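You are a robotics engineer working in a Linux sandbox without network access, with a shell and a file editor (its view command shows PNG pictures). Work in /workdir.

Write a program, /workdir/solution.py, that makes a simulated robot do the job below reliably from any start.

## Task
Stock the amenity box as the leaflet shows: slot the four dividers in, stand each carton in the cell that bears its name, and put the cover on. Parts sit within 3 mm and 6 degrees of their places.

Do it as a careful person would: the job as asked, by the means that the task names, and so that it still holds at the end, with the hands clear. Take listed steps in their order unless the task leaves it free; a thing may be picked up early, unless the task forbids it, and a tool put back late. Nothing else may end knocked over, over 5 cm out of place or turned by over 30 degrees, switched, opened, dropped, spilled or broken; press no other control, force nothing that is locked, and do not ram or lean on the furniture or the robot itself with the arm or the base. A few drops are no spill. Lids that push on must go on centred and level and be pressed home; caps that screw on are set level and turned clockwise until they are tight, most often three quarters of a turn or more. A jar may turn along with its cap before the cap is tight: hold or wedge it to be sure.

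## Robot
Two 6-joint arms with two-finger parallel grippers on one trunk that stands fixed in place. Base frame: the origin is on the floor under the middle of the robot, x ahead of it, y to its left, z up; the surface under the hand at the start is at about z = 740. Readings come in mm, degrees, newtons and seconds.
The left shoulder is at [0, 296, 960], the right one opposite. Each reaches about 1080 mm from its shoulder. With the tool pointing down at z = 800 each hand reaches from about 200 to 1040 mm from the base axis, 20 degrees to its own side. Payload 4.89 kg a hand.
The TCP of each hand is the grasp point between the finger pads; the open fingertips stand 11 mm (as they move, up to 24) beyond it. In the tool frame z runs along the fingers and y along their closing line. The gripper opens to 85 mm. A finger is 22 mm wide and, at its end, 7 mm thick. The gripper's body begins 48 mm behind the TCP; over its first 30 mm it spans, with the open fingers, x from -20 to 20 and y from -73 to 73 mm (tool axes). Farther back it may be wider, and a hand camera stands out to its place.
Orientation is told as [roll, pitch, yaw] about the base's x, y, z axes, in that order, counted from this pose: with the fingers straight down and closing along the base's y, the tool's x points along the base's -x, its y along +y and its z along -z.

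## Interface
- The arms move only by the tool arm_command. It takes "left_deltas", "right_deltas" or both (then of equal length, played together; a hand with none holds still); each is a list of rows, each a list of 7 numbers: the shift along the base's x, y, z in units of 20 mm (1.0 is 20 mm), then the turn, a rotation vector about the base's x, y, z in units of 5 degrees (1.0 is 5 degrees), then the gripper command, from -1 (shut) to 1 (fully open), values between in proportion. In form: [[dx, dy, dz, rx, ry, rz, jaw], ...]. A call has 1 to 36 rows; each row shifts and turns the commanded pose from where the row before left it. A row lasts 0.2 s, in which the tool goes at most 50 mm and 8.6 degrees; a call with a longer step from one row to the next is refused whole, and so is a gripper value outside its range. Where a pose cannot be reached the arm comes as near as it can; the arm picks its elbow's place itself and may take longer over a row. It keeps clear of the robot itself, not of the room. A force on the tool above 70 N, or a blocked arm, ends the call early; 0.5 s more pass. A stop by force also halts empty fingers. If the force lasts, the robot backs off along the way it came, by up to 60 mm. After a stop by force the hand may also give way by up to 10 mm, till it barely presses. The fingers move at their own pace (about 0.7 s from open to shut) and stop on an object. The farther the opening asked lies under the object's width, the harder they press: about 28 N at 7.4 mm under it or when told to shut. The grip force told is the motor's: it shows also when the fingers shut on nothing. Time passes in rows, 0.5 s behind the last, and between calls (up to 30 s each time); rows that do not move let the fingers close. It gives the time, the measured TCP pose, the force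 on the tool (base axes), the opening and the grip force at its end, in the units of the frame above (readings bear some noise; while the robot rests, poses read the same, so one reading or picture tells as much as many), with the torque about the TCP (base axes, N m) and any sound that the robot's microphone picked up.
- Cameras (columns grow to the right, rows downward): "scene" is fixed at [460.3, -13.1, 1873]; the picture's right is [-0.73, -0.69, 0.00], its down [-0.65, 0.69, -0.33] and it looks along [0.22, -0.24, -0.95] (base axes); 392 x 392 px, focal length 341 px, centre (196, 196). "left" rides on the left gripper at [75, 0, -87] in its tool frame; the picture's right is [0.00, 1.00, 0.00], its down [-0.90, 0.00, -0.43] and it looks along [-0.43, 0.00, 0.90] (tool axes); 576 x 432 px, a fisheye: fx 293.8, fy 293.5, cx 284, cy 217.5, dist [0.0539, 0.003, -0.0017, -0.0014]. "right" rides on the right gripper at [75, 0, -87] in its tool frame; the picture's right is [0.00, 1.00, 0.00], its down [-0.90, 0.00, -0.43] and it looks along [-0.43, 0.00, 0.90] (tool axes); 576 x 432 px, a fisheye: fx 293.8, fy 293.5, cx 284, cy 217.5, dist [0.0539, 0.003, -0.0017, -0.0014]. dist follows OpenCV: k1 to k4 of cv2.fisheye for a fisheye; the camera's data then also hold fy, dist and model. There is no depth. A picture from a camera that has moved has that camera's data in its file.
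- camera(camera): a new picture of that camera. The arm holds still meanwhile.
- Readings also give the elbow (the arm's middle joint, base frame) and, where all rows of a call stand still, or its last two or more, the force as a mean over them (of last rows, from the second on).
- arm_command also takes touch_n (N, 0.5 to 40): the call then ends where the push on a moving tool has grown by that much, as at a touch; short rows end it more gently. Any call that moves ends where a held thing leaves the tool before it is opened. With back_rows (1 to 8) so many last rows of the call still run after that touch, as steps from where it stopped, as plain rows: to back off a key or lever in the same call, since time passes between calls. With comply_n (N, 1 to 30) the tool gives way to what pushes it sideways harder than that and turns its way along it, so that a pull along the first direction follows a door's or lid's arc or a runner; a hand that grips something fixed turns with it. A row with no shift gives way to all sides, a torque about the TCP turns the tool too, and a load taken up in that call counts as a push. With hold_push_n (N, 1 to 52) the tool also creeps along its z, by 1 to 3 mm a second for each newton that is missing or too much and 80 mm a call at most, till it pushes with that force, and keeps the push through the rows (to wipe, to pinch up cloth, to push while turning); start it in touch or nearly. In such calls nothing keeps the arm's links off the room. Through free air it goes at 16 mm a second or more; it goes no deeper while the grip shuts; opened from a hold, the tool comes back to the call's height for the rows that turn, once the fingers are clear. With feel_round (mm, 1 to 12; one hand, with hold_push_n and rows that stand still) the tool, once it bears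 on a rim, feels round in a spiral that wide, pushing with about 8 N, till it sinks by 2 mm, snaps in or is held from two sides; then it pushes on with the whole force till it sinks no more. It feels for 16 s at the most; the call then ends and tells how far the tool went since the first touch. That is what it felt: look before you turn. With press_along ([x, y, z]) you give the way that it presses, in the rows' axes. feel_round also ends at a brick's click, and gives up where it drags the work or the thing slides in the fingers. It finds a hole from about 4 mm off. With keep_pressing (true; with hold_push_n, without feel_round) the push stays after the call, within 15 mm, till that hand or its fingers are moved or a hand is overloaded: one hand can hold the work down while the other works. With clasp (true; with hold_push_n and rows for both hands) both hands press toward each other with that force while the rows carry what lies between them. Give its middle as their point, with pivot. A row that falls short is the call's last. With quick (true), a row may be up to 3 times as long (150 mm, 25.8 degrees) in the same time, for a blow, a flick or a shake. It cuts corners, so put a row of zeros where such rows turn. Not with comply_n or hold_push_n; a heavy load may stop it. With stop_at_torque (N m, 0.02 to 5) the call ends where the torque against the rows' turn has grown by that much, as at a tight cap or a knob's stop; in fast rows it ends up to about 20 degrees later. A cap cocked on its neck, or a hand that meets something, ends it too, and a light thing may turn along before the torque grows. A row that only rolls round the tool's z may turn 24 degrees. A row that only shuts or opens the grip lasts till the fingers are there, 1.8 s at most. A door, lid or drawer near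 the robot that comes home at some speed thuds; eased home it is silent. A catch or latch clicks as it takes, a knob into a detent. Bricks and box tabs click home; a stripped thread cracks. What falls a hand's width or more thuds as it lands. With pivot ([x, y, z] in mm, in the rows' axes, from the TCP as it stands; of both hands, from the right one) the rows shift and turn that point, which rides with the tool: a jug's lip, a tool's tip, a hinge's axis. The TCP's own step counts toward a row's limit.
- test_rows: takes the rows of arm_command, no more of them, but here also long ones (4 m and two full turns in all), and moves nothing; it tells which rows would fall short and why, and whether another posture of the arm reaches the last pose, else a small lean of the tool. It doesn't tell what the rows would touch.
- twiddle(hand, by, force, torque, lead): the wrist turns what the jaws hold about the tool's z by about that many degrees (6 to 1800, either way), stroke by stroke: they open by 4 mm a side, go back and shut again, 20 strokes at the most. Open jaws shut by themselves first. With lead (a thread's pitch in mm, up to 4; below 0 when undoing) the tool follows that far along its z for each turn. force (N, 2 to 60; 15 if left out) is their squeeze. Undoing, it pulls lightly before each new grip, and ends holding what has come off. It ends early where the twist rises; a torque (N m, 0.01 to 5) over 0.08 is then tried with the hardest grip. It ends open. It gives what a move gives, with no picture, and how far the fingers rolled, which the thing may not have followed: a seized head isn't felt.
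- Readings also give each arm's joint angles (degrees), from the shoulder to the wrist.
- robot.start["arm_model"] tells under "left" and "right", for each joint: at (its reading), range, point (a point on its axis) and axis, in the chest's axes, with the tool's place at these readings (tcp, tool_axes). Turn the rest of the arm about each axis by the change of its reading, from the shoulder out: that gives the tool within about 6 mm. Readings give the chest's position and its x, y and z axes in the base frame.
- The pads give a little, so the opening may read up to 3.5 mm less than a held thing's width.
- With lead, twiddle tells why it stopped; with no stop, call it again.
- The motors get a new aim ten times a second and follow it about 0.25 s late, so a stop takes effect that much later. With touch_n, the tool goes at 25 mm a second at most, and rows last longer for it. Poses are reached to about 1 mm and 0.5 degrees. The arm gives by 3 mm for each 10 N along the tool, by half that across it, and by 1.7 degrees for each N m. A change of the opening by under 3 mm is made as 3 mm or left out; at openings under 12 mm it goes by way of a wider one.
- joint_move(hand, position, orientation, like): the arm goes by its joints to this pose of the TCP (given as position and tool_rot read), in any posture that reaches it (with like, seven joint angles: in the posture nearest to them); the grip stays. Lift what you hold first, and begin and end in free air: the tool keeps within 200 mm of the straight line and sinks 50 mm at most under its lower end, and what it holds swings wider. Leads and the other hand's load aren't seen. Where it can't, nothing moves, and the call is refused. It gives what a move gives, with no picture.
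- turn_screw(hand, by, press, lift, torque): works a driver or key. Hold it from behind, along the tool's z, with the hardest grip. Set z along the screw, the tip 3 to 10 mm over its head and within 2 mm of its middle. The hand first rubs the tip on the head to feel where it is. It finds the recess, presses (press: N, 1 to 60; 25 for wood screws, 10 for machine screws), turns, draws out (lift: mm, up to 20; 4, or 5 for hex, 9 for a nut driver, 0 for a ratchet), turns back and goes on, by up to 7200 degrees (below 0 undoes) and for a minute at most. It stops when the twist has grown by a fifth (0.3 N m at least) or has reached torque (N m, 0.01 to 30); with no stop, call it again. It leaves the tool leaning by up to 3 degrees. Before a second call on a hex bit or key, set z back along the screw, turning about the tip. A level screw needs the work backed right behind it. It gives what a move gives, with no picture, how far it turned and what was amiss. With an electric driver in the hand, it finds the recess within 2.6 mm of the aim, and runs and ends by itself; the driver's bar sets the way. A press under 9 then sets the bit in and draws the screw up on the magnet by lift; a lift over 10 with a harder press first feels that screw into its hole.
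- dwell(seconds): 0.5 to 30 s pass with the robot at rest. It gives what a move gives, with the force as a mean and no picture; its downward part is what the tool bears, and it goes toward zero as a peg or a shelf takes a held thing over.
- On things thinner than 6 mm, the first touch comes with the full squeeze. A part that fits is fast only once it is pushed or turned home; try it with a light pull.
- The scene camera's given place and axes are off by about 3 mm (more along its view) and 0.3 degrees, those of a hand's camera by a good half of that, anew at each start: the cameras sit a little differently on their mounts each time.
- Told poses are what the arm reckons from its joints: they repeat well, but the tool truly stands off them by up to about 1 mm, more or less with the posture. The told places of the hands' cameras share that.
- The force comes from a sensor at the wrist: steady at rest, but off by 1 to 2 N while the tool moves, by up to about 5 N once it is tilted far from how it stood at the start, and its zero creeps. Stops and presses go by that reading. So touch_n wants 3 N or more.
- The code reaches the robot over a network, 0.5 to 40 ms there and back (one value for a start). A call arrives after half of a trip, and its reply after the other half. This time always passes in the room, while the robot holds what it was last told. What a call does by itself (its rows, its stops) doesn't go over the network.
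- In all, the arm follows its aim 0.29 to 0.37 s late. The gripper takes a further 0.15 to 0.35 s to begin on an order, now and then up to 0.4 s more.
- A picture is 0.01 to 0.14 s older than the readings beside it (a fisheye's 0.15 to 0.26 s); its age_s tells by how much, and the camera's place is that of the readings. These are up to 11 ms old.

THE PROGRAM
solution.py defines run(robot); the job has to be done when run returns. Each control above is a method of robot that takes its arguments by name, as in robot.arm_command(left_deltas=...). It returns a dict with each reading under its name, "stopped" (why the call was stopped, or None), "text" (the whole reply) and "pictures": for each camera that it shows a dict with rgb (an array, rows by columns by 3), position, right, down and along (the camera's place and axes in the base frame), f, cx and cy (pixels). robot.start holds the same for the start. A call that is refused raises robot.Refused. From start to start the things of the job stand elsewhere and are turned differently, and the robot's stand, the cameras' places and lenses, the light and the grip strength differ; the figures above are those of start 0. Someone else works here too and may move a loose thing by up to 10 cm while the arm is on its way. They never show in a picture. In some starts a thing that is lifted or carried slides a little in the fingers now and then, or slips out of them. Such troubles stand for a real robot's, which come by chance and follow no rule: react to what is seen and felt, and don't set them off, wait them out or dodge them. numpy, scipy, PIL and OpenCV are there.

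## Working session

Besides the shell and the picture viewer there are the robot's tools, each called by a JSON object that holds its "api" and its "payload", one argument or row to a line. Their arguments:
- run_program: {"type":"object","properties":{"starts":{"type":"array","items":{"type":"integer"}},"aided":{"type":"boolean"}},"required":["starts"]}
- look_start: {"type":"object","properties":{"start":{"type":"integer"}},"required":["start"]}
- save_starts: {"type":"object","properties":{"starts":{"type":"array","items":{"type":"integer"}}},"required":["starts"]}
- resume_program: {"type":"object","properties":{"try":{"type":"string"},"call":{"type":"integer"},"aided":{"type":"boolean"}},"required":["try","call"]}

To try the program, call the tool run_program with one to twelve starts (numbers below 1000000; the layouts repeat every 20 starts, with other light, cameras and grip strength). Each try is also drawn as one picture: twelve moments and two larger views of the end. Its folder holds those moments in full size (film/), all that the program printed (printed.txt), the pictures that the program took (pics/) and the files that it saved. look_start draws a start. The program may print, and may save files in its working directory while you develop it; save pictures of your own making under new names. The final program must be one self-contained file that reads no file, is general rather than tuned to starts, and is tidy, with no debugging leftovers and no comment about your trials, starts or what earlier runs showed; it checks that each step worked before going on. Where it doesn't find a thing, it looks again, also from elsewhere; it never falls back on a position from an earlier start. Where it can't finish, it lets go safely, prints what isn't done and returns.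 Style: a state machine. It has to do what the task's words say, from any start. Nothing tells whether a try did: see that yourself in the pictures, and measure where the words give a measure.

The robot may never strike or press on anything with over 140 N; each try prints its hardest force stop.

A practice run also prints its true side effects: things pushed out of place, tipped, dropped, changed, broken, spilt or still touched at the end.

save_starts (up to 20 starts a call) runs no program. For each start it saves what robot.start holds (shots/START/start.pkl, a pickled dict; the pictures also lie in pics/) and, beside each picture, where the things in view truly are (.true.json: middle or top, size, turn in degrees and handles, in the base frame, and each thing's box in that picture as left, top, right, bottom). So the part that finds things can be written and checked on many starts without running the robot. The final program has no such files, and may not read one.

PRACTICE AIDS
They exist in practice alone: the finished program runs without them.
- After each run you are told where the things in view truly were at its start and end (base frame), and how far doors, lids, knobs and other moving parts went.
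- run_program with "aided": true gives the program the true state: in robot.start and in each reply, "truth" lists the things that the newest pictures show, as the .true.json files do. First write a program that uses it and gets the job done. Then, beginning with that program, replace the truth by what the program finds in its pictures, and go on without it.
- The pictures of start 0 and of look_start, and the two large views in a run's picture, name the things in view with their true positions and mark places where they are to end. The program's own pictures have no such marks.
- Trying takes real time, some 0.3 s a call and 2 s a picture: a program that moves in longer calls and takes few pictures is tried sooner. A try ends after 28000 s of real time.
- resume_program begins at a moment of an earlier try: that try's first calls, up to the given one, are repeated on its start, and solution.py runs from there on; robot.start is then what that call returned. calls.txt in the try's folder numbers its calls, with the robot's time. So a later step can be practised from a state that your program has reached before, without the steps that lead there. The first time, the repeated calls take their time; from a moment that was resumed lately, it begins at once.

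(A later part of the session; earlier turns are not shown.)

```bash
cd /workdir && cat src/d_arm.py; cat -n src/e_plan.py
```

```text
# ---------------------------------------------------------------- the arms

class Arm:
    """One arm with its gripper and its camera."""

    def __init__(self, robot, side):
        self.robot, self.side = robot, side
        self.sign = 1.0 if side == "left" else -1.0
        self.shoulder = (np.array(robot.start["chest position"], float)
                         + robot.start["arm_model"][side]["point"][0])
        self.opening = FULL_OPENING
        self.mount = np.zeros(3)
        self.grey = None
        self._read(robot.start)
        self.aim = self.pose

    def _read(self, reply):
        self.pose = pose(*reply[f"{self.side}_position"], *reply[f"{self.side}_tool_rot"][::-1])
        self.force = np.array(reply[f"{self.side}_wrist_force"])
        self.torque = np.array(reply[f"{self.side}_ft_torque"])
        self.width = reply[f"{self.side}_width"]
        self.grip = reply[f"{self.side}_gripper_force"]

    def _play(self, steps, **options):
        """Send steps as rows; gives the reason for a stop, or None."""
        jaw = float(np.clip(2 * self.opening / FULL_OPENING - 1, -1, 1))
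        rows = [[*(step / ROW_UNITS).tolist(), jaw] for step in steps]
        for first in range(0, len(rows), MAX_ROWS):
            deltas = {f"{self.side}_deltas": rows[first:first + MAX_ROWS]}
            reply = self.robot.arm_command(**deltas, **options)
            self._read(reply)
            if reply["stopped"]:
                return reply["stopped"]
        return None

    def move(self, *goals, stride=30.0, rest=0, **options):
        """Go through the poses. Rows shift the commanded pose, so that one is kept track of."""
        path = [self.aim]
        for goal in goals:
            path += between(path[-1], goal, stride, turn=0.21 * stride)
        steps = [difference(after, before) for before, after in zip(path, path[1:])]
        stopped = self._play(steps + [np.zeros(6)] * rest, **options)
        self.aim = path[-1]
        if stopped:
            line = steps[-1][:3] / (np.linalg.norm(steps[-1][:3]) + 1e-9)
            self.aim = pose(*(line * (line @ difference(self.pose, self.aim)[:3]))) @ self.aim
        miss = difference(self.pose, self.aim)
        if np.linalg.norm(miss[:3]) > 2.5 or np.linalg.norm(miss[3:]) > 1.5:
            self.aim = self.pose
        else:
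            self.aim = pose(*(0.15 * miss[:3])) @ self.aim
        return stopped

    def rise(self, height, **options):
        return self.move(raised(self.aim, height), **options)

    def back_off(self, distance, **options):
        return self.move(backed(self.aim, distance), stride=8.0, **options)

    def feel(self, goal, force=5.0, stride=2.0):
        """Go slowly to the goal, or until the hand touches something."""
        return self.move(goal, stride=stride, touch_n=force)

    def set_opening(self, opening):
        self.opening = opening
        self._play([np.zeros(6)] * 4)

    def trim(self, goal, slack):
        """Step aside and back until the hand is at the goal, within a slack in x, y and yaw."""
        for attempt in range(6):
            if abs(yaw_of(goal) - yaw_of(self.pose)) < slack[2] * (1.0 + 0.1 * attempt):
                break
            self.move(goal @ pose(yaw=(0.8 + 0.13 * attempt) * (-1) ** attempt), goal)
        for attempt in range(6):
            miss = difference(self.pose, goal)[:3]
            shares = (miss @ levelled(goal, 0.0)[:3, :2]) / slack[:2]
            if np.linalg.norm(shares) < 1.0 + 0.1 * attempt:
                break
            self.aim = pose(*(0.2 * miss)) @ self.aim
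            self.move(slid(goal, 1.8 * np.cos(1.75 * attempt), 1.8 * np.sin(1.75 * attempt)), goal)

    def look(self):
        picture = self.robot.camera(camera=self.side)["pictures"][self.side]
        view = View(picture, self.pose, self.width, self.grey, self.mount)
        self.grey = view.grey
        return view

    def calibrate(self, views):
        """Find how the camera sits on its mount from where it shows the open fingertips."""
        fits = []
        for view in views:
            free, view.free = view.free, np.ones_like(view.free)
            fit = fit_edges([view], fingertips_shape(), view.hand, (4, 4, 4, 0.01, 0.01, 0.01),
                            reaches=(12, 8, 4, 2, 2))
            fits.append((fit.support, (inverse(view.hand) @ fit.pose)[:3, 3]))
            view.free = free
        support, offset = max(fits, key=lambda entry: entry[0])
        if support > 0.8:
            self.mount = self.mount - offset
            for view in views:
                view.eye = transform(view.hand, CAMERA_PLACE + self.mount)

    def overreach(self, hand):
        """By how much the arm is too short for a pose (below zero where it reaches)."""
        wrist = transform(hand, (0, 0, WRIST_HEIGHT)) - self.shoulder
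        radius = max(np.hypot(*wrist[:2]), WRIST_ASIDE + 1.0)
        heading = np.arctan2(wrist[1], wrist[0]) + self.sign * np.arcsin(WRIST_ASIDE / radius)
        across = np.array([-np.sin(heading), np.cos(heading), 0.0])
        ahead = np.cross(across, hand[:3, 2])
        end = wrist - WRIST_AHEAD * ahead / np.linalg.norm(ahead)
        return float(np.linalg.norm(end - (end @ across) * across)) - ARM_LENGTH

    def parking(self):
        return pose(420.0, self.sign * 500.0, TABLE_Z + 280.0)


     1	# ---------------------------------------------------------------- things and plans
     2	
     3	class Place:
     4	    """A pose (None while unknown) that follows what carries it."""
     5	
     6	    def __init__(self, carrier=None, local=None):
     7	        self.carrier, self.local = carrier, local
     8	
     9	    @property
    10	    def known(self):
    11	        return self.local is not None and getattr(self.carrier, "known", True)
    12	
    13	    @property
    14	    def pose(self):
    15	        return self.local if self.carrier is None else self.carrier.pose @ self.local
    16	
    17	    def put(self, where, carrier=None):
    18	        self.carrier = carrier
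    19	        self.local = where if carrier is None else inverse(carrier.pose) @ where
    20	
    21	    def offset(self, where):
    22	        """How far a part at a pose is from here: along, across, up, in yaw and in tilt."""
    23	        local = inverse(self.pose) @ where
    24	        return np.abs([*local[:3, 3], wrap(yaw_of(local), 180.0), tilt_of(local)])
    25	
    26	
    27	class Thing(Place):
    28	    """A thing on the table."""
    29	
    30	    def __init__(self, name, shape):
    31	        super().__init__()
    32	        self.name, self.shape = name, shape
    33	
    34	
    35	class Part(Thing):
    36	    """A thing that goes into the box, and the way it is handled."""
    37	
    38	    offsets = (0.0,)        # places to grip from its top, along the hand's x from its middle
    39	    side_offsets = ()       # places to grip it where it lies on its side
    40	    pitches = (0.0, 8.0, -8.0, 16.0, -16.0, 24.0, -24.0, 32.0, -32.0)
    41	    leans = (0.0,)          # rolls of the hand against it, for more reach
    42	    bites = (10.0, 6.0)     # how far the fingertips reach below its top
    43	    margins = (7.0, 2.5)    # gap at each finger on the way down
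    44	    pinch = FULL_OPENING    # how far under its width the fingers are sent
    45	    hover = RIM + 20.0      # height of its underside over the table while it is carried
    46	    drop = 2.5              # it is let go once it is this near to its seat
    47	    lead = 0.0              # shift along the hand's x that shows it and the box best
    48	    play = None             # how far it may be off in the hand, along and about x, y, z
    49	    slack = None            # how closely the hand is lined up over the seat: x, y, yaw
    50	    tolerance = (2.6, 3.0)  # how far from its seat it may be seen, along and across
    51	
    52	    def __init__(self, name, shape, seat):
    53	        super().__init__(name, shape)
    54	        self.seat = seat            # where it belongs
    55	        self.target = seat          # where it is put
    56	        self.show = seat.local      # over where in the box it is measured
    57	        self.home = Place()         # where it stood at first
    58	        self.watch = None           # the arm that checked it, and from where
    59	        self.seated = self.doubted = False
    60	        self.tries = self.placings = 0
    61	
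    62	    def in_place(self):
    63	        """Whether it is at its seat; each time it has been set right, a little more will do."""
    64	        offset = self.seat.offset(self.pose)
    65	        share = np.linalg.norm(offset[:2] / self.tolerance)
    66	        return (share < np.interp(self.placings, (1, 4), (0.8, 1.0))
    67	                and (offset[2:] < (2.5, 4.0, 4.0)).all())
    68	
    69	
    70	class Divider(Part):
    71	    hover = RIM + 30.0
    72	    play = (6.0, 0.7, 1.0, 0.1, 0.2, 0.5)
    73	    tolerance = (52.0, 3.5)
    74	
    75	    def __init__(self, name, size, seat, home):
    76	        super().__init__(name, divider_shape(size), seat)
    77	        self.home, self.carrier, self.local = home, home.carrier, home.local
    78	        self.show = seat.local.copy()
    79	        self.slack = (0.6, 0.3, 34.0 / size[0])
    80	        middles = np.subtract(WALL_OUTER, WALL + RIM_CHAMFER) / 2
    81	        if size == LONG_DIVIDER:
    82	            self.offsets, self.side_offsets = (-70.0,), (0.0, 25.0, -25.0, 115.0, -115.0)
    83	            self.lead, self.tilt = -22.0, 3.5
    84	            self.show[1, 3] = 0.0
    85	            self.walls = [pose(0.0, side * middles[1], RIM) for side in (-1, 1)]
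    86	        else:
    87	            self.side_offsets = (-42.0, 42.0)
    88	            self.lead, self.tilt = -33.0, 6.0
    89	            self.show[0, 3] *= 0.65
    90	            self.walls = [pose(side * middles[0], 0.0, RIM, 90.0) for side in (-1, 1)]
    91	
    92	
    93	class Carton(Part):
    94	    leans = (0.0, 6.0, -6.0, 12.0, -12.0, 18.0, -18.0)
    95	    pinch = 4.0
    96	    drop = 6.0
    97	    play = (6.0, 1.0, 2.0, 0.3, 3.0, 1.0)
    98	    slack = (0.5, 0.6, 1.0)
    99	
   100	    def __init__(self, box, name, colour, column, row):
   101	        size = SHORT_CARTON if column else LONG_CARTON
   102	        seat = Place(box, pose(column * END_COLUMN, row * ROW_PITCH, FLOOR))
   103	        super().__init__(f"{name} carton", carton_shape(size, colour), seat)
   104	        self.target = Place(box, pose(y=row * FINGER_ROOM) @ seat.local)
   105	        step = 8.0 if column else 20.0
   106	        self.offsets = (0.0, step, -step, 2 * step, -2 * step)
   107	        self.side_offsets = (-19.0, 19.0) if column else (-25.0, 25.0, -45.0, 45.0)
   108	
   109	
   110	class Cover(Part):
   111	    pitches = (0.0,)
   112	    bites = (16.0,)
   113	    margins = (10.0,)
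   114	    hover = RIM + 24.0
   115	    lead = 35.0
   116	    play = (4.0, 0.5, 3.0, 0.2, 2.0, 3.0)
   117	    slack = (0.6, 0.3, 0.1)
   118	
   119	    def __init__(self, box):
   120	        super().__init__("cover", cover_shape(), Place(box, pose(z=FLOOR, yaw=90.0)))
   121	
   122	
   123	Way = collections.namedtuple("Way", "arm offset pitch lean bite margin flip turn")
   124	
   125	
   126	class Grasp:
   127	    """A way to take a part, by its top (face 0) or by one of its sides (face -90 or 90).
   128	
   129	    At a thin part the fingertips are set level. The pads keep a part at the lean it is taken with.
   130	    """
   131	
   132	    def __init__(self, part, face, way):
   133	        self.part, self.face, self.way = part, face, way
   134	        held = part.shape.blocks[-1]
   135	        _, width, thickness = np.ptp(held, axis=0)[[0, 2, 1] if face else [0, 1, 2]]
   136	        depth = min(way.bite, thickness - 1.0) - 7.0 * abs(np.sin(np.radians(way.pitch)))
   137	        tips = (pose(*held.mean(0), roll=face) @ pose(yaw=way.flip)
   138	                @ pose(way.offset, 0.0, thickness / 2 - depth, pitch=way.pitch))
   139	        self.thin = thickness < way.bite
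   140	        self.lean = -angles_of(part.pose @ tips)[2] if self.thin else way.lean
   141	        self.width = np.abs(pose(roll=self.lean)[1, 1:3]) @ (width, depth)
   142	        self.opening = self.width + 2 * way.margin
   143	        self.squeeze = max(0.0, self.width - part.pinch)
   144	        self.loose = max(12.0, self.width + 3.2)
   145	        self.hand = tips @ pose(roll=self.lean) @ pose(z=tip_reach(self.width))
   146	
   147	    def taking(self):
   148	        """The hand's pose for gripping the part where it is now."""
   149	        return self.part.pose @ self.hand
   150	
   151	    def holds(self):
   152	        arm = self.way.arm
   153	        return arm.grip > 3.0 and arm.width > max(2.0, self.squeeze + 1.0)
   154	
   155	    def shut(self):
   156	        """Shut the fingers; tells whether they have the part, and opens them if not."""
   157	        arm = self.way.arm
   158	        arm.set_opening(self.squeeze)
   159	        if self.holds() and abs(arm.width - self.width) < 3.5:
   160	            self.part.carrier, self.part.local = arm, inverse(self.hand)
   161	            return True
   162	        arm.set_opening(self.opening)
   163	        return False
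   164	
   165	
   166	def solids(things):
   167	    return [(thing.shape, thing.pose) for thing in things]
   168	
   169	
   170	def part_balls(shape, held=np.eye(4), sag=0.0):
   171	    """Points (as balls) along the level edges of a part, which may sag where it is held."""
   172	    low, high = shape.blocks[0]
   173	    xs, ys = (np.linspace(low[k], high[k], int((high[k] - low[k]) / 15) + 2) for k in (0, 1))
   174	    outline = lattice(xs, ys[[0, -1]]) + lattice(xs[[0, -1]], ys)
   175	    points = transform(held, [(x, y, z) for x, y in outline for z in (low[2], high[2])])
   176	    points[:, 2] -= sag * np.abs(points[:, 0])
   177	    return np.c_[points, np.zeros(len(points))]
   178	
   179	
   180	def clearance(balls, hands, obstacles):
   181	    """The least gap between balls that ride on the hand, at these poses, and the obstacles."""
   182	    centres = np.concatenate([transform(hand, balls[:, :3]) for hand in hands])
   183	    radii = np.tile(balls[:, 3], len(hands))
   184	    least = (centres[:, 2] - radii).min() - TABLE_Z
   185	    for shape, where in obstacles:
   186	        local = transform(inverse(where), centres)
   187	        for low, high in shape.blocks:
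   188	            outside = np.maximum(low - local, local - high)
   189	            gaps = np.linalg.norm(np.maximum(outside, 0), axis=1) + np.minimum(outside.max(1), 0)
   190	            least = min(least, (gaps - radii).min())
   191	    return float(least)
   192	
   193	
   194	def ways_to_take(arms, part, faces):
   195	    """All ways to take a part, with their effort, the easiest first."""
   196	    ways = []
   197	    for face in faces:
   198	        offsets = part.side_offsets if face else part.offsets
   199	        for way in itertools.starmap(Way, itertools.product(
   200	                arms, offsets, part.pitches, part.leans, part.bites, part.margins,
   201	                (0.0, 180.0), (0.0,) if face else (0.0, 180.0))):
   202	            effort = (0.3 * abs(face) + 12.0 * arms.index(way.arm) + abs(way.pitch)
   203	                      + 1.5 * abs(way.lean) + 0.25 * (abs(way.offset) - abs(offsets[0]))
   204	                      + 2.0 * (part.bites[0] - way.bite + part.margins[0] - way.margin))
   205	            ways.append((effort, face, way))
   206	    return sorted(ways, key=lambda entry: entry[0])
   207	
   208	
   209	def plan_grasp(arms, part, obstacles, faces=(0.0, 90.0, -90.0)):
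   210	    """The best grasp that is clear and in reach both where the part is and at its seat."""
   211	    faces = [face for face in faces if tilt_of(part.pose @ pose(roll=face)) < MAX_TILT]
   212	    best, least = None, np.inf
   213	    for cost, face, way in ways_to_take(arms, part, faces):
   214	        if cost >= least:
   215	            break
   216	        grasp = Grasp(part, face, way)
   217	        taking = grasp.taking()
   218	        hands = [taking] if face else [taking, part.target.pose @ pose(yaw=way.turn) @ grasp.hand]
   219	        yaws = np.array([yaw_of(hand) for hand in hands])
   220	        cost += 0.03 * np.abs(yaws).sum() + 0.01 * np.ptp(yaws) + 0.2 * tilt_of(taking)
   221	        if (cost >= least or np.abs(yaws).max() > MAX_YAW or tilt_of(taking) > MAX_TILT
   222	                or max(way.arm.overreach(raised(hand, 45.0)) for hand in hands) > 0):
   223	            continue
   224	        path = [backed(taking, distance) for distance in (3.0 * grasp.thin, 15.0, 40.0)]
   225	        gap = clearance(gripper_balls(grasp.opening), path, obstacles)
   226	        cost += 5.0 * max(0.0, (2.5 if grasp.thin else 4.0) - gap)
   227	        if gap > 0.0 and cost < least and (
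   228	                face or clearance(gripper_balls(grasp.loose), hands[1:], obstacles) > 0.5):
   229	            best, least = grasp, cost
   230	    return best
   231	
   232	
   233	def plan_nudge(arms, part, obstacles):
   234	    """An arm, its pose on a part and a shift that brings the part to where it can be taken."""
   235	    start, outline = part.pose, part_balls(part.shape)
   236	    face = min((0.0, 90.0, -90.0), key=lambda face: tilt_of(start @ pose(roll=face)))
   237	    touching = min(0.0, clearance(outline, [start], obstacles))
   238	    trial = copy.copy(part)
   239	    for along, across in NUDGES:
   240	        trial.put(slid(start, along, across))
   241	        shift = trial.pose @ inverse(start)
   242	        if (across and not face
   243	                or clearance(outline, between(start, trial.pose, 5.0, 5.0), obstacles) < touching - 1.5):
   244	            continue
   245	        for arm, pitch, flip in itertools.product(arms, (0.0, 16.0, -16.0), (0.0, 180.0)):
   246	            hand = Grasp(part, face, Way(arm, 0.0, pitch, 0.0, 0.0, 0.0, flip, 0.0)).taking()
   247	            ends = [hand, shift @ hand]
   248	            if (abs(yaw_of(hand)) < MAX_YAW and max(map(arm.overreach, ends)) < -10.0
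   249	                    and clearance(gripper_balls(0.0), ends, obstacles) > 1.0):
   250	                if plan_grasp(arms, trial, obstacles) is not None:
   251	                    return arm, hand, shift
   252	                break
   253	    return None
   254	
   255	
   256	def plan_route(start, goal, balls, obstacles):
   257	    """Poses that lead to the goal: straight if that is clear, else over or round the obstacles."""
   258	    ends = [clearance(balls, [end], obstacles) for end in (start, goal)]
   259	    best, widest = None, -np.inf
   260	    for rise, detour in ROUTES:
   261	        route = [goal]
   262	        if rise is not None:
   263	            z = max(start[2, 3], goal[2, 3]) + rise
   264	            route = [at_height(start, z), at_height(goal, z), goal]
   265	            if detour:
   266	                legs = between(route[0], route[1], 5.0, 2.0)
   267	                route.insert(1, pose(x=-detour) @ legs[len(legs) // 2])
   268	        level = [start, goal] if rise is None else route[:-1]
   269	        path = [step for leg in zip(level, level[1:]) for step in between(*leg, 12.0, 4.0)]
   270	        gap = clearance(balls, [level[0], *path], obstacles)
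   271	        if gap >= (min(12.0, *ends) - 0.5 if rise is None else 10.0):
   272	            return route
   273	        if gap > widest:
   274	            best, widest = route, gap
   275	    return best
   276	
   277	
```

```bash
cd /workdir && cat -n src/f_job.py | sed -n 1,330p
```

```text
     1	# ---------------------------------------------------------------- the job
     2	
     3	WORK_AREA = ((280.0, 1120.0), (-720.0, 720.0))
     4	LEAFLET_AREA = ((600.0, 1100.0), (-400.0, 400.0))
     5	RESTING = (3.0, 3.0, 0.7, 0.15, 0.15, 3.0)
     6	SHIFTS = ((0, 0), (0, 9), (0, -9), (9, 0), (-9, 0))
     7	SIDE_LOOKS = ((-60.0, 90.0), (-60.0, -90.0), (80.0, 0.0))
     8	SLOT_AIMS = (0.0, 0.0, 0.9, -0.9)
     9	MAX_TRIES = 10
    10	MAX_REFUSALS = 3
    11	
    12	# two rounds of looks at the whole table, and the share of its edges a thing must show in each
    13	ROUNDS = (
    14	    ({"left": (pose(450, 250, 1080), pose(680, 200, 1100, pitch=-15)),
    15	      "right": (pose(450, -350, 1080), pose(700, -350, 1090, pitch=-15))}, 0.7),
    16	    ({"left": (pose(560, 420, 1040), pose(560, 40, 1060)),
    17	      "right": (pose(560, -140, 1060), pose(420, -560, 1020), pose(720, -540, 1030, pitch=-15))},
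    18	     0.5))
    19	
    20	
    21	class Scene:
    22	    """The things of the job, and the ways to find them in pictures."""
    23	
    24	    def __init__(self):
    25	        self.leaflet = Thing("leaflet", leaflet_shape())
    26	        self.box = Thing("box", box_shape())
    27	        self.stand = Thing("stand", stand_shape())
    28	        names = ("first long", "second long", "first short", "second short")
    29	        seats = (pose(0.0, GROOVE_Y, FLOOR), pose(0.0, -GROOVE_Y, FLOOR),
    30	                 pose(-GROOVE_X, 0.0, FLOOR, 90.0), pose(GROOVE_X, 0.0, FLOOR, 90.0))
    31	        self.dividers = [Divider(f"{name} divider", size, Place(self.box, seat),
    32	                                 Place(self.stand, pose(0.0, y, STAND_SEAT)))
    33	                         for name, seat, (y, size) in zip(names, seats, STAND_SLOTS)]
    34	        self.cartons = [Carton(self.box, *cell) for cell in CELLS]
    35	        self.cover = Cover(self.box)
    36	        self.parts = [*self.dividers, *self.cartons, self.cover]
    37	
    38	    def others(self, *left_out):
    39	        things = [self.leaflet, self.box, self.stand, *self.parts]
    40	        return solids(thing for thing in things if thing.known and thing not in left_out)
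    41	
    42	    def sketch_of(self, thing):
    43	        if thing is self.box:
    44	            return box_sketch([n for n, part in enumerate(self.cartons) if part.carrier is thing])
    45	        if thing is self.stand:
    46	            return stand_sketch([n for n, part in enumerate(self.dividers) if part.carrier is thing])
    47	        return thing.shape.sketch
    48	
    49	    def within_box(self, points, margin):
    50	        """Whether any of the points lies over the box's base, widened by a margin."""
    51	        return self.box.known and (np.abs(transform(inverse(self.box.pose), points))[:, :2]
    52	                                   < np.divide(BASE_SIZE[:2], 2) + margin).all(1).any()
    53	
    54	    def over_box(self, part, margin=1.0):
    55	        return part.known and self.within_box(
    56	            transform(part.pose, part_balls(part.shape)[:, :3]), margin)
    57	
    58	    def grounded(self, where):
    59	        """A part's pose on the table or, within the box, on its floor."""
    60	        return at_height(where, TABLE_Z + FLOOR * self.within_box([where[:3, 3]], -WALL))
    61	
    62	    def stocked(self):
    63	        return all(carton.seated for carton in self.cartons)
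    64	
    65	    def doubt_cartons(self):
    66	        """The cartons in the box may have been hit: they are to be checked again."""
    67	        for carton in self.cartons:
    68	            if carton.seated:
    69	                carton.seated, carton.doubted = False, True
    70	
    71	    def judge(self, part):
    72	        """Note whether a part is in its place; a divider there becomes part of the box's look."""
    73	        ready = part is not self.cover or self.stocked()
    74	        part.seated, part.doubted = ready and part.in_place(), False
    75	        if part.seated:
    76	            part.put(part.pose, self.box)
    77	        self.box.shape = box_shape([(divider.shape.size, divider.seat.local)
    78	                                    for divider in self.dividers if divider.seated])
    79	
    80	    def fit(self, thing, views, guess, shifts=((0.0, 0.0),)):
    81	        """Fit a resting thing near a guess; what it carries goes along and hides its edges."""
    82	        before = thing.local, thing.carrier
    83	        thing.put(guess)
    84	        fit = fit_nearby(views, thing.shape, guess, RESTING, self.others(thing), shifts)
    85	        thing.local, thing.carrier = before
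    86	        fit.pose = pose(*fit.pose[:2, 3], guess[2, 3], yaw_of(fit.pose), *angles_of(guess)[1:])
    87	        return fit
    88	
    89	    def confirm(self, thing, views, least=0.6):
    90	        """Find a thing about where it is thought to be; if it has not moved, part of it will do."""
    91	        fit = self.fit(thing, views, thing.pose)
    92	        if thing in self.dividers:
    93	            found = fit.sound(least)
    94	        elif not (found := fit.sound(0.85) and distance_of(fit.pose, thing.pose) < 2.0):
    95	            fit = self.fit(thing, views, thing.pose, SHIFTS)
    96	            found = fit.sound(least, 1.2)
    97	        if found:
    98	            thing.put(fit.pose, thing.carrier)
    99	        return found
   100	
   101	    def locate(self, thing, view):
   102	        """Find a thing where it was or, if it is the box or the stand, nearby."""
   103	        return self.confirm(thing, [view]) or (
   104	            thing not in self.parts and self.discover(thing, [view], around(thing.pose, 130.0), 0.6))
   105	
   106	    def discover(self, thing, views, area, least):
   107	        """Search an area for a thing that stands on the table, away from the other things."""
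   108	        if thing in self.dividers:
   109	            return False
   110	        plan = Plan(views, solids(other for other in (self.leaflet, self.box, self.stand, self.cover)
   111	                                  if other is not thing and other.known))
   112	        barred = [(transform(other.pose, (x, 0, 0))[:2], 20.0) for other in self.cartons
   113	                  if other is not thing and other.known and (other.shape.size == thing.shape.size).all()
   114	                  for x in np.linspace(-0.5, 0.5, 7) * other.shape.size[0]]
   115	        yaws = np.arange(0.0, 180.0 if thing in self.parts else 360.0, 5.0)
   116	        best, merit = None, 0.0
   117	        for _ in range(10):
   118	            score, where = plan.seek(self.sketch_of(thing), area, yaws, barred)
   119	            if score < 0.4 or merit > 0.85 + 0.3 * score:
   120	                break
   121	            barred.append((where[:2, 3], 45.0))
   122	            where = self.grounded(where) if thing in self.parts else where
   123	            where = self.fit(thing, views, where, SHIFTS).pose
   124	            for fit in (self.fit(thing, [view], where) for view in views):
   125	                if fit.sound(least, 1.2) and fit.support + 0.3 * score > merit:
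   126	                    best, merit = where, fit.support + 0.3 * score
   127	        if best is not None:
   128	            thing.put(best)
   129	        return best is not None
   130	
   131	    def find_fallen(self, part, views, area):
   132	        """Search an area for a part in any posture, also in its seat and where it came from."""
   133	        shape, others = part.shape, self.others(part)
   134	        plan = Plan(views, [(other, at) for other, at in others if other.colour == shape.colour])
   135	        places = [place for place in (part.seat, part.home) if place.known]
   136	
   137	        def rated(guess):
   138	            fit = fit_fallen(views, shape, guess, others)
   139	            slotted = any((place.offset(fit.pose) < (40, 2.5, 25, 3, 20)).all() for place in places)
   140	            if fit.sound(0.6) and (slotted or clearance(part_balls(shape), [fit.pose], others) > -3):
   141	                novelty = plan.novelty(shape, fit.pose)
   142	                return fit.merit * fit.support ** 2 * novelty * (novelty > 0.3), fit.pose
   143	            return 0.0, guess
   144	
   145	        guesses = [*(place.pose for place in places), *fallen_guesses(plan, shape, area)]
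   146	        merit, best = max(map(rated, guesses), key=lambda entry: entry[0])
   147	        if merit < 20.0:
   148	            return False
   149	        guesses = [best @ pose(x=shift) for shift in (0.0, -12.0, 12.0, -24.0, 24.0)]
   150	        merit, best = max([(merit, best), *map(rated, guesses)], key=lambda entry: entry[0])
   151	        part.put(right_way_up(views, shape, best))
   152	        for place in places:
   153	            if (place.offset(part.pose) < (40.0, 6.0, 2.5, 4.0, 4.0)).all():
   154	                part.put(levelled(part.pose, place.pose[2, 3]), place.carrier)
   155	        return True
   156	
   157	    def find(self, thing, views, area, least):
   158	        """Search an area for a thing; with several views also for a part that has fallen over."""
   159	        if thing in self.parts and self.box.known:
   160	            self.confirm(self.box, views)
   161	        found = self.discover(thing, views, area, least) or (
   162	            thing in self.parts and len(views) > 1 and self.find_fallen(thing, views, area))
   163	        if found and thing in self.parts and self.box.known:
   164	            self.judge(thing)
   165	        return found
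   166	
   167	    def measure_held(self, grasp, view):
   168	        """Fit the held part in a picture; it may have slid or swung between the pads."""
   169	        part = grasp.part
   170	        play = np.maximum(part.play, (0.0, 0.0, 0.0, abs(grasp.lean) / 4, 0.0, 0.0))
   171	        grip = pose(*transform(grasp.hand, (0.0, 0.0, 5.0 - tip_reach(grasp.width))))
   172	        pads = view.hand @ inverse(grasp.hand) @ grip
   173	
   174	        def rated(shift):
   175	            guess = pads @ shift @ inverse(grip)
   176	            fit = fit_edges([view], part.shape, guess, play, reaches=(6, 4, 2, 2))
   177	            slide, swing = np.abs(step_of(inverse(pads) @ fit.pose @ grip))[[0, 4]]
   178	            doubt = np.interp(slide, (1.5, 5.0, 25.0), (0.0, 9.0, 12.0)) + 1.5 * swing
   179	            return fit.balance - doubt, fit
   180	
   181	        shifts = [pose(x=slide) for slide in np.arange(-21.0, 21.1, 3.0)]
   182	        shifts += [pose(pitch=swing * play[4]) for swing in (-2.0, 2.0)]
   183	        _, fit = max(map(rated, shifts), key=lambda entry: entry[0])
   184	        if fit.sound(0.55):
   185	            part.local = inverse(view.hand) @ fit.pose
   186	        return fit.sound(0.55)
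   187	
   188	
   189	class State(enum.Enum):
   190	    SURVEY = enum.auto()
   191	    CHOOSE = enum.auto()
   192	    SEARCH = enum.auto()
   193	    APPROACH = enum.auto()
   194	    NUDGE = enum.auto()
   195	    GRASP = enum.auto()
   196	    HAND_OVER = enum.auto()
   197	    CARRY = enum.auto()
   198	    REGRIP = enum.auto()
   199	    SLOT = enum.auto()
   200	    INSERT = enum.auto()
   201	    RELEASE = enum.auto()
   202	    CHECK = enum.auto()
   203	    SET_DOWN = enum.auto()
   204	    DROPPED = enum.auto()
   205	    FINISH = enum.auto()
   206	    DONE = enum.auto()
   207	
   208	
   209	class Job:
   210	    """The state machine: each state has a method that does its step and names the next state."""
   211	
   212	    def __init__(self, robot):
   213	        self.robot, self.scene = robot, Scene()
   214	        self.left, self.right = Arm(robot, "left"), Arm(robot, "right")
   215	        self.arm = self.left        # the arm whose turn it is
   216	        self.part = None            # the part that is being put in
   217	        self.grasp = None           # the way it is taken
   218	        self.back = None            # where it can be set down
   219	        self.wanted = None          # the thing to search for
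   220	        self.askew = False          # whether a divider has to be gripped anew
   221	        self.misses = 0             # failed attempts with the present grasp
   222	        self.inspected = False      # whether the full box has been looked over
   223	
   224	    def run(self):
   225	        state, refusals = State.SURVEY, 0
   226	        while state is not State.DONE:
   227	            try:
   228	                state = getattr(self, f"on_{state.name.lower()}")()
   229	            except self.robot.Refused as refusal:
   230	                print(f"The robot refused a call: {refusal}")
   231	                refusals += 1
   232	                state = self.after_refusal(refusals)
   233	        missing = [part.name for part in self.scene.parts if not part.seated]
   234	        print("Not done: " + ", ".join(missing) if missing else "The box is stocked and covered.")
   235	
   236	    def after_refusal(self, count):
   237	        for arm in (self.left, self.right):
   238	            arm.aim = arm.pose
   239	        if count > MAX_REFUSALS + 2:
   240	            return State.DONE
   241	        if self.part is not None and self.part.carrier is self.arm:
   242	            return State.SET_DOWN
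   243	        return State.FINISH if count > MAX_REFUSALS else State.CHOOSE
   244	
   245	    # ------------------------------------------------------------ moving and looking
   246	
   247	    def other(self, arm):
   248	        return self.right if arm is self.left else self.left
   249	
   250	    def arms_for(self, where):
   251	        return [self.left, self.right] if where[1, 3] > 60.0 else [self.right, self.left]
   252	
   253	    def obstacles(self, arm, *left_out):
   254	        other = self.other(arm)
   255	        return [*self.scene.others(*left_out), (gripper_shape(other.width), other.pose)]
   256	
   257	    def travel(self, arm, goal, rest=3):
   258	        """Go to a pose clear of everything, with what the hand holds."""
   259	        balls = gripper_balls(max(arm.width, arm.opening))
   260	        load = [part for part in self.scene.parts if part.carrier is arm]
   261	        for part in load:
   262	            balls = np.r_[balls, part_balls(part.shape, part.local, sag=0.1)]
   263	        if arm.move(*plan_route(arm.aim, goal, balls, self.obstacles(arm, *load)), rest=rest):
   264	            arm.rise(15.0, stride=8.0, rest=rest)
   265	
   266	    def take_turn(self, arm):
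   267	        """Clear the way for one arm."""
   268	        other = self.other(arm)
   269	        if distance_of(other.parking(), other.pose) > 20.0:
   270	            self.travel(other, other.parking(), rest=0)
   271	        self.arm = arm
   272	
   273	    def hand_at(self, seat):
   274	        """The hand's pose that brings the held part to a pose in the box."""
   275	        return self.scene.box.pose @ seat @ pose(yaw=self.grasp.way.turn) @ inverse(self.part.local)
   276	
   277	    def overview(self, outlooks):
   278	        """Pictures of the whole table, from both hands."""
   279	        views = []
   280	        for arm in (self.left, self.right):
   281	            self.take_turn(arm)
   282	            arm.opening = FULL_OPENING
   283	            own = []
   284	            for spot in outlooks[arm.side]:
   285	                self.travel(arm, spot)
   286	                own.append(arm.look())
   287	            arm.calibrate(own)
   288	            views += own
   289	        return views
   290	
   291	    def look_down_on(self, where):
   292	        """A picture of a spot from well above it, or from as near to there as is clear."""
   293	        arm = self.arm
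   294	        arm.opening = FULL_OPENING
   295	        spot = pose(max(where[0, 3] - 10.0, 340.0), where[1, 3], TABLE_Z + 200.0)
   296	        for _ in range(20):
   297	            gap = clearance(gripper_balls(FULL_OPENING), [spot], self.obstacles(arm))
   298	            if arm.overreach(spot) < 0.0 and gap > 20.0:
   299	                break
   300	            spot = pose(x=-15.0) @ spot
   301	        self.travel(arm, spot)
   302	        return arm.look()
   303	
   304	    # ------------------------------------------------------------ states
   305	
   306	    def on_survey(self):
   307	        """Find the leaflet, the box, the stand with its dividers, the cover and the cartons."""
   308	        scene, views = self.scene, []
   309	        for outlooks, least in ROUNDS:
   310	            views += self.overview(outlooks)
   311	            score, where = Plan(views).seek(scene.leaflet.shape.sketch, LEAFLET_AREA,
   312	                                            np.arange(-40.0, 41.0, 4.0))
   313	            if score > 0.4:
   314	                scene.leaflet.put(where)
   315	            if all([thing.known or scene.discover(thing, views, WORK_AREA, least)
   316	                    for thing in (scene.box, scene.stand, scene.cover, *scene.cartons)]):
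   317	                break
   318	        return State.CHOOSE
   319	
   320	    def on_choose(self):
   321	        """Go on in the leaflet's order, once no part lies astray on the box."""
   322	        scene = self.scene
   323	        if scene.stocked() and not self.inspected:
   324	            self.inspected = True
   325	            scene.doubt_cartons()
   326	        if self.part is None or self.part.seated or not scene.over_box(self.part):
   327	            self.part = next((part for part in scene.parts if not part.seated), None)
   328	        if self.part is None or self.part.tries >= MAX_TRIES:
   329	            return State.FINISH
   330	        if self.part.doubted:
```

```bash
cd /workdir && cat -n src/f_job.py | sed -n 331,600p; cat src/z_dev.py
```

```text
   331	            return State.CHECK
   332	        self.part.tries += 1
   333	        self.wanted = next((thing for thing in (scene.box, self.part.carrier or self.part)
   334	                            if not thing.known), None)
   335	        return State.APPROACH if self.wanted is None else State.SEARCH
   336	
   337	    def on_search(self):
   338	        """Look for a missing thing from above its last place, from around it, then everywhere."""
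   339	        scene, thing = self.scene, self.wanted
   340	        if thing.known:
   341	            last, views = thing.pose, []
   342	            self.take_turn(self.arms_for(last)[0])
   343	            for offsets in ([(0.0, 0.0)], SIDE_LOOKS):
   344	                views += [self.look_down_on(pose(*offset) @ last) for offset in offsets]
   345	                if scene.find(thing, views, around(last, 150.0), 0.75):
   346	                    return State.CHOOSE
   347	        views = []
   348	        for outlooks, least in ROUNDS:
   349	            views += self.overview(outlooks)
   350	            if scene.find(thing, views, WORK_AREA, least):
   351	                return State.CHOOSE
   352	        return State.FINISH
   353	
   354	    def on_approach(self):
   355	        """Come down over the part in two stages, looking at each, as it may have been moved."""
   356	        scene, part = self.scene, self.part
   357	        self.wanted = scene.stand if part.carrier is scene.stand else part
   358	        for gap in (35.0, 8.0):
   359	            before = part.pose
   360	            grasp = self.grasp = plan_grasp(self.arms_for(before), part, scene.others(part))
   361	            if grasp is None:
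   362	                return State.NUDGE
   363	            self.take_turn(grasp.way.arm)
   364	            self.arm.opening = grasp.opening
   365	            self.travel(self.arm, backed(grasp.taking(), grasp.way.bite + gap))
   366	            if not scene.locate(self.wanted, self.arm.look()):
   367	                return State.SEARCH
   368	            if distance_of(part.pose, before) > 12.0:
   369	                return State.CHOOSE
   370	        return State.GRASP
   371	
   372	    def on_nudge(self):
   373	        """Draw a part that leaves the fingers no room into the open, with the fingertips on it."""
   374	        part = self.part
   375	        stroke = plan_nudge(self.arms_for(part.pose), part, self.scene.others(part))
   376	        if stroke is not None:
   377	            arm, hand, shift = stroke
   378	            self.take_turn(arm)
   379	            arm.opening = 0.0
   380	            self.travel(arm, raised(hand, 20.0))
   381	            if arm.feel(raised(hand, -4.0), force=3.0):
   382	                arm.move(shift @ arm.aim, stride=3.0)
   383	                part.put(shift @ part.pose)
   384	            arm.rise(30.0, stride=8.0)
   385	        self.wanted = part if stroke else self.wanted
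   386	        return State.SEARCH
   387	
   388	    def on_grasp(self):
   389	        """Take the part and lift it; beside a thin one, the fingertips feel for the ground."""
   390	        scene, arm, part, grasp = self.scene, self.arm, self.part, self.grasp
   391	        goal, found = grasp.taking(), Place(part.carrier, part.local)
   392	        if part is not scene.cover and scene.over_box(part):
   393	            scene.doubt_cartons()
   394	        arm.move(backed(goal, grasp.way.bite + 8.0))
   395	        touched = arm.feel(backed(goal, -5.0 if grasp.thin else 0.0), force=6.0)
   396	        if grasp.thin:
   397	            arm.back_off(1.6 if touched else 0.0)
   398	            grasp.hand = grasp.hand @ pose(z=min(0.0, arm.pose[2, 3] - goal[2, 3]))
   399	        if arm.pose[2, 3] > goal[2, 3] + 3.5 or not grasp.shut():
   400	            arm.back_off(30.0)
   401	            self.wanted = part
   402	            return State.SEARCH
   403	        if not part.home.known:
   404	            part.home.put(levelled(found.pose, TABLE_Z))
   405	        self.back = found if grasp.face else part.home
   406	        self.wanted, self.askew, self.misses = None, found.carrier is not scene.stand, 0
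   407	        arm.rise(max(30.0, TABLE_Z + part.hover - found.pose[2, 3]), stride=8.0)
   408	        if not grasp.holds():
   409	            return State.DROPPED
   410	        if part is scene.cover and not scene.stocked():
   411	            return State.SET_DOWN
   412	        return State.HAND_OVER if grasp.face else State.CARRY
   413	
   414	    def on_hand_over(self):
   415	        """Pass a part that is held by its side to the other hand, which takes it by its top."""
   416	        scene, part, giver, taker = self.scene, self.part, self.arm, self.other(self.arm)
   417	        giver.move(giver.aim, rest=2)
   418	        scene.measure_held(self.grasp, giver.look())
   419	        side = np.sign(part.local[1, 2])
   420	        yaw = 0.0 if side * giver.sign < 0 else -165.0 * giver.sign
   421	        spot = pose(scene.box.pose[0, 3] - 170.0, scene.box.pose[1, 3], TABLE_Z + 140.0, yaw)
   422	        half = self.grasp.lean / 2
   423	        self.travel(giver, spot @ pose(roll=45.0 * side - half) @ pose(pitch=self.grasp.way.pitch)
   424	                    @ pose(roll=2 * half))
   425	        if not self.grasp.holds():
   426	            return State.DROPPED
   427	        grasp = plan_grasp([taker], part, self.obstacles(taker, part), faces=(0.0,))
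   428	        if grasp is None:
   429	            return State.SET_DOWN
   430	        goal, taker.opening = grasp.taking(), grasp.opening
   431	        self.travel(taker, goal @ pose(z=50.0))
   432	        taker.move(goal @ pose(z=20.0), stride=8.0)
   433	        if not taker.feel(goal) and grasp.shut():
   434	            giver.set_opening(self.grasp.opening)
   435	            self.arm, self.grasp, self.back = taker, grasp, part.home
   436	        free = self.other(self.arm)
   437	        free.move(free.aim @ pose(z=60.0), stride=8.0)
   438	        self.take_turn(self.arm)
   439	        return State.CARRY if self.arm is taker else State.SET_DOWN
   440	
   441	    def on_carry(self):
   442	        """Bring the part over its seat, and measure it and the box in one picture."""
   443	        scene, arm, part = self.scene, self.arm, self.part
   444	        for _ in range(3):
   445	            before = scene.box.pose
   446	            self.travel(arm, slid(self.hand_at(at_height(part.show, part.hover)), part.lead))
   447	            if not self.grasp.holds():
   448	                return State.DROPPED
   449	            view = arm.look()
   450	            measured = scene.measure_held(self.grasp, view)
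   451	            if not scene.locate(scene.box, view):
   452	                self.wanted = scene.box
   453	                return State.SET_DOWN
   454	            if distance_of(scene.box.pose, before) < 8.0:
   455	                break
   456	        if part not in scene.dividers:
   457	            return State.INSERT if measured else State.SET_DOWN
   458	        self.misses += not measured and not self.askew
   459	        return State.SLOT if measured and not self.askew else State.REGRIP
   460	
   461	    def on_regrip(self):
   462	        """Stand a divider on a wall of the box and grip it anew, so it lies level in the hand."""
   463	        arm, part, grasp = self.arm, self.part, self.grasp
   464	        if self.misses >= len(SLOT_AIMS):
   465	            return State.SET_DOWN
   466	        part.local = inverse(grasp.hand) @ pose(x=(grasp.hand @ part.local)[0, 3])
   467	        goal = min((self.hand_at(wall) for wall in part.walls), key=arm.overreach)
   468	        arm.move(raised(goal, 35.0))
   469	        arm.move(raised(goal, 1.0), stride=3.0)
   470	        if arm.feel(raised(goal, -4.0), force=4.0) and grasp.holds():
   471	            arm.set_opening(grasp.width + 5.0)
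   472	            arm.move(at_height(arm.aim, goal[2, 3]))
   473	            arm.set_opening(grasp.squeeze)
   474	        arm.rise(part.hover - RIM, stride=8.0)
   475	        self.askew = False
   476	        return State.CARRY if grasp.holds() else State.DROPPED
   477	
   478	    def on_slot(self):
   479	        """Lead a divider in: one end first, pushed home in its groove, then the other end."""
   480	        arm, part = self.arm, self.part
   481	        aim = part.seat.local @ pose(y=SLOT_AIMS[self.misses])
   482	        goal, seat = self.hand_at(aim), self.scene.box.pose @ aim
   483	        length = part.shape.size[0]
   484	        end = seat @ pose(yaw=0.0 if seat[:3, 0] @ goal[:3, 0] > 0 else 180.0) @ pose(x=-length / 2)
   485	
   486	        def tipped(depth, tilt, shift, swing=0.0):
   487	            return end @ pose(shift, 0.0, RIM - FLOOR - depth, swing, -tilt) @ inverse(end) @ goal
   488	
   489	        above = tipped(RIM + 6.0 - part.hover, part.tilt, 1.5)
   490	        arm.move(above)
   491	        arm.trim(above, part.slack)
   492	        blocked = arm.feel(at_height(arm.aim, tipped(6.0, part.tilt, 1.5)[2, 3]), force=12.0)
   493	        if not blocked:
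   494	            free = arm.torque
   495	            arm.move(tipped(6.0, part.tilt, -0.7), stride=2.0)
   496	            for number, aside in enumerate((0.0, 2.5, -2.5, 5.0, -5.0)):
   497	                shift, swing = -1.5 - 0.4 * number, np.degrees(aside / length)
   498	                arm.move(tipped(6.0, 0.0, shift, swing), stride=2.0, rest=2)
   499	                blocked = np.linalg.norm(arm.torque - free) > 0.3
   500	                if not blocked:
   501	                    arm.move(tipped(9.0, 0.0, shift + 1.0, swing), stride=2.0)
   502	                    arm.feel(at_height(arm.aim, goal[2, 3] - 7.0), force=16.0, stride=1.5)
   503	                    break
   504	        if not self.grasp.holds():
   505	            return State.DROPPED
   506	        if arm.pose[2, 3] < goal[2, 3] + part.drop:
   507	            return State.RELEASE
   508	        arm.move(at_height(arm.aim, above[2, 3] + 10.0), stride=6.0)
   509	        self.misses += 1
   510	        return State.REGRIP if self.grasp.holds() else State.DROPPED
   511	
   512	    def on_insert(self):
   513	        """Lower a carton into its cell, or the cover onto the box, until it stands."""
   514	        arm, part = self.arm, self.part
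   515	        goal = self.hand_at(part.target.local)
   516	        above = raised(goal, part.hover - FLOOR - 4.0)
   517	        arm.move(above)
   518	        arm.trim(above, part.slack)
   519	        arm.feel(at_height(arm.aim, goal[2, 3] - 6.0), force=5.0, stride=1.5)
   520	        if not self.grasp.holds():
   521	            return State.DROPPED
   522	        if arm.pose[2, 3] < goal[2, 3] + part.drop:
   523	            return State.RELEASE
   524	        arm.move(at_height(arm.aim, above[2, 3] + 4.0), stride=6.0)
   525	        self.scene.doubt_cartons()
   526	        self.misses += 1
   527	        return State.CARRY if self.misses < 2 else State.SET_DOWN
   528	
   529	    def on_release(self):
   530	        box, arm, part = self.scene.box, self.arm, self.part
   531	        arm.set_opening(self.grasp.loose)
   532	        part.put(part.target.pose, box)
   533	        part.placings += 1
   534	        arm.rise(40.0, stride=6.0, rest=3)
   535	        part.watch = arm, Place(box, inverse(box.pose) @ arm.aim)
   536	        return State.CHECK
   537	
   538	    def on_check(self):
   539	        """See whether the part stands in its place; if it is off, it is taken again."""
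   540	        scene, part = self.scene, self.part
   541	        self.wanted = part
   542	        if part.watch is None:
   543	            return State.SEARCH
   544	        arm, spot = part.watch
   545	        if part.doubted:
   546	            self.take_turn(arm)
   547	            arm.opening = FULL_OPENING
   548	            self.travel(arm, spot.pose)
   549	        view = arm.look()
   550	        if part is not scene.cover:
   551	            scene.confirm(scene.box, [view])
   552	        if not scene.confirm(part, [view], least=0.45):
   553	            return State.SEARCH
   554	        scene.judge(part)
   555	        return State.CHOOSE
   556	
   557	    def on_set_down(self):
   558	        """Put the held part back where it came from, and let go."""
   559	        arm, part, back = self.arm, self.part, self.back
   560	        hand = min((back.pose @ pose(yaw=turn) @ inverse(part.local) for turn in (0.0, 180.0)),
   561	                   key=lambda hand: abs(yaw_of(hand)) + 2.0 * tilt_of(hand))
   562	        self.travel(arm, raised(hand, part.hover), rest=0)
   563	        if self.grasp.holds():
   564	            arm.feel(at_height(arm.aim, hand[2, 3] - 6.0))
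   565	        if not self.grasp.holds():
   566	            return State.DROPPED
   567	        arm.set_opening(self.grasp.opening)
   568	        part.put(part.pose, back.carrier)
   569	        arm.back_off(40.0)
   570	        self.part = None
   571	        return State.CHOOSE if self.wanted is None else State.SEARCH
   572	
   573	    def on_dropped(self):
   574	        """The part has left the fingers, and has to be found again."""
   575	        scene, part = self.scene, self.part
   576	        part.put(levelled(part.pose, TABLE_Z))
   577	        if scene.over_box(part, margin=25.0):
   578	            scene.doubt_cartons()
   579	        self.arm.rise(40.0, stride=8.0)
   580	        self.wanted = part
   581	        return State.SEARCH
   582	
   583	    def on_finish(self):
   584	        for arm in (self.arm, self.other(self.arm)):
   585	            self.travel(arm, arm.parking(), rest=0)
   586	        return State.DONE
   587	
   588	
   589	def run(robot):
   590	    Job(robot).run()


# ================================================================ development logging
import pickle as _pk
_LOG = []
_print = print
_TXT = open("log.txt", "w") if __name__ != "offline" else None
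def print(*a):
    _print(*a, file=_TXT, flush=True)
    if not str(a[0]).startswith(("  ", "==")): _print(*a)
_f = lambda P: " ".join("%.1f" % v for v in (*P[:3, 3], *angles_of(P)))
_NPIC = [0]
def _wrap_state(name):
    fn = getattr(Job, name)
    def w(self):
        p = self.part
        if name == "on_search": _LOG.append(("scene", _NPIC[0], self.wanted.name, [(t.pose if t.known else None, getattr(t.carrier, "name", None), getattr(t, "seated", False), t.home.pose if hasattr(t, "home") and t.home.known else None) for t in (self.scene.leaflet, self.scene.box, self.scene.stand, *self.scene.parts)], self.scene.parts.index(self.wanted) if self.wanted in self.scene.parts else None))
        nxt = fn(self)
        p = self.part or p
        print(f"== {name} {p.name if p else ''} -> {nxt.name}")
        if name == "on_survey":
            S = self.scene
            for t in (S.leaflet, S.box, S.stand, *S.cartons, S.cover):
                print("   ", t.name, _f(t.pose) if t.local is not None else None)
        return nxt
    setattr(Job, name, w)
for _n in [n for n in dir(Job) if n.startswith("on_")]:
    _wrap_state(_n)
_play0 = Arm._play
def _play(self, steps, **o):
    s = _play0(self, steps, **o)
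    print(f"  {self.side[0]} n{len(steps)} {o or ''} -> {_f(self.pose)} F{self.force.tolist()} T{self._T} w{self.width} g{self.grip} t{self._t}", ("STOP" + ("" if "as much as was asked" in s else " " + s)) if s else "")
    return s
Arm._play = _play
_read0 = Arm._read
def _read(self, r):
    _read0(self, r); self._t = r["t"]; self._T = r[f"{self.side}_ft_torque"]
Arm._read = _read
_look0 = Arm.look
def _look(self):
    v = _look0(self); v.n = _NPIC[0]; _NPIC[0] += 1
    _LOG.append(("look", v.n, self.side, self.width, v.grey, self.mount.copy(), v.hand))
    print(f"  look {v.n}")
    return v
Arm.look = _look
_fit0 = fit_edges
def fit_edges(views, shape, guess, leeway, others=(), reaches=(8, 5, 3, 2, 2)):
    r = _fit0(views, shape, guess, leeway, others, reaches)
    if _QUIET[0]: return r
    _LOG.append(("fit", [v.n for v in views], tuple(shape.size), shape.colours[0], guess, leeway, [(np.array(s.blocks), p, s.colour) for s, p in others], reaches, r.pose, r.support))
    if reaches[0] != 6: print(f"  fit#{len(_LOG)-1} v{[v.n for v in views]} {shape.size[0]:.0f} {shape.colours[0]} sup {r.support:.2f} n{r.count} at {_f(r.pose)} d {np.round(step_of(inverse(guess) @ r.pose), 1).tolist()} sx {r.spread[0]:.2f}")
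    return r
_mh0 = Scene.measure_held
def _mh(self, grasp, view):
    ok = _mh0(self, grasp, view)
    part = grasp.part
    P = view.hand @ part.local
    print(f"  held {ok} at {_f(P @ pose(z=part.shape.size[2] / 2))} d {np.round(step_of(grasp.hand @ part.local), 1).tolist()}")
    return ok
Scene.measure_held = _mh
_j0 = Scene.judge
def _j(self, part):
    _j0(self, part)
    print(f"  judge {part.name} {part.seated} {np.round(part.seat.offset(part.pose), 1).tolist()} at {_f(part.pose @ pose(z=part.shape.size[2] / 2))}")
Scene.judge = _j
_pg0 = plan_grasp
def plan_grasp(*a, **k):
    g = _pg0(*a, **k)
    print("  plan", g and (g.face, g.way.arm.side, *g.way[1:]))
    return g
_QUIET = [0]
def _quiet(name):
    fn = getattr(Scene, name)
    def w(self, thing, *a, **k):
        _QUIET[0] += 1
        try: r = fn(self, thing, *a, **k)
        finally: _QUIET[0] -= 1
        print(f"  {name} {thing.name} v{[v.n for v in a[0]]} {r}", _f(thing.pose) if r else "")
        return r
    setattr(Scene, name, w)
_quiet("discover"); _quiet("find_fallen")
_init0 = Job.__init__
_JOB = []
def _init(self, robot):
    _init0(self, robot); _JOB.append(self)
Job.__init__ = _init
class _Spy:
    def __init__(s, r): s._r = r
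    def __getattr__(s, k): return getattr(s._r, k)
    def camera(s, **k):
        o = s._r.camera(**k)
        tr = o.get("truth")
        if tr:
            if isinstance(tr, dict): tr = tr.get("things", tr)
            _LOG.append(("truth", _NPIC[0], tr))
            p = _JOB[0].part if _JOB else None
            if p is not None:
                key = " ".join(p.name.split()[-2:])
                print("  truth", [(t["centre"], t["yaw"], t["tilt"]) for t in tr if key in t["name"] or t["name"] == "amenity box"])
        return o
_run0 = run
def run(robot):
    try:
        _run0(_Spy(robot))
    finally:
        _pk.dump(_LOG, open("log.pkl", "wb"))
```

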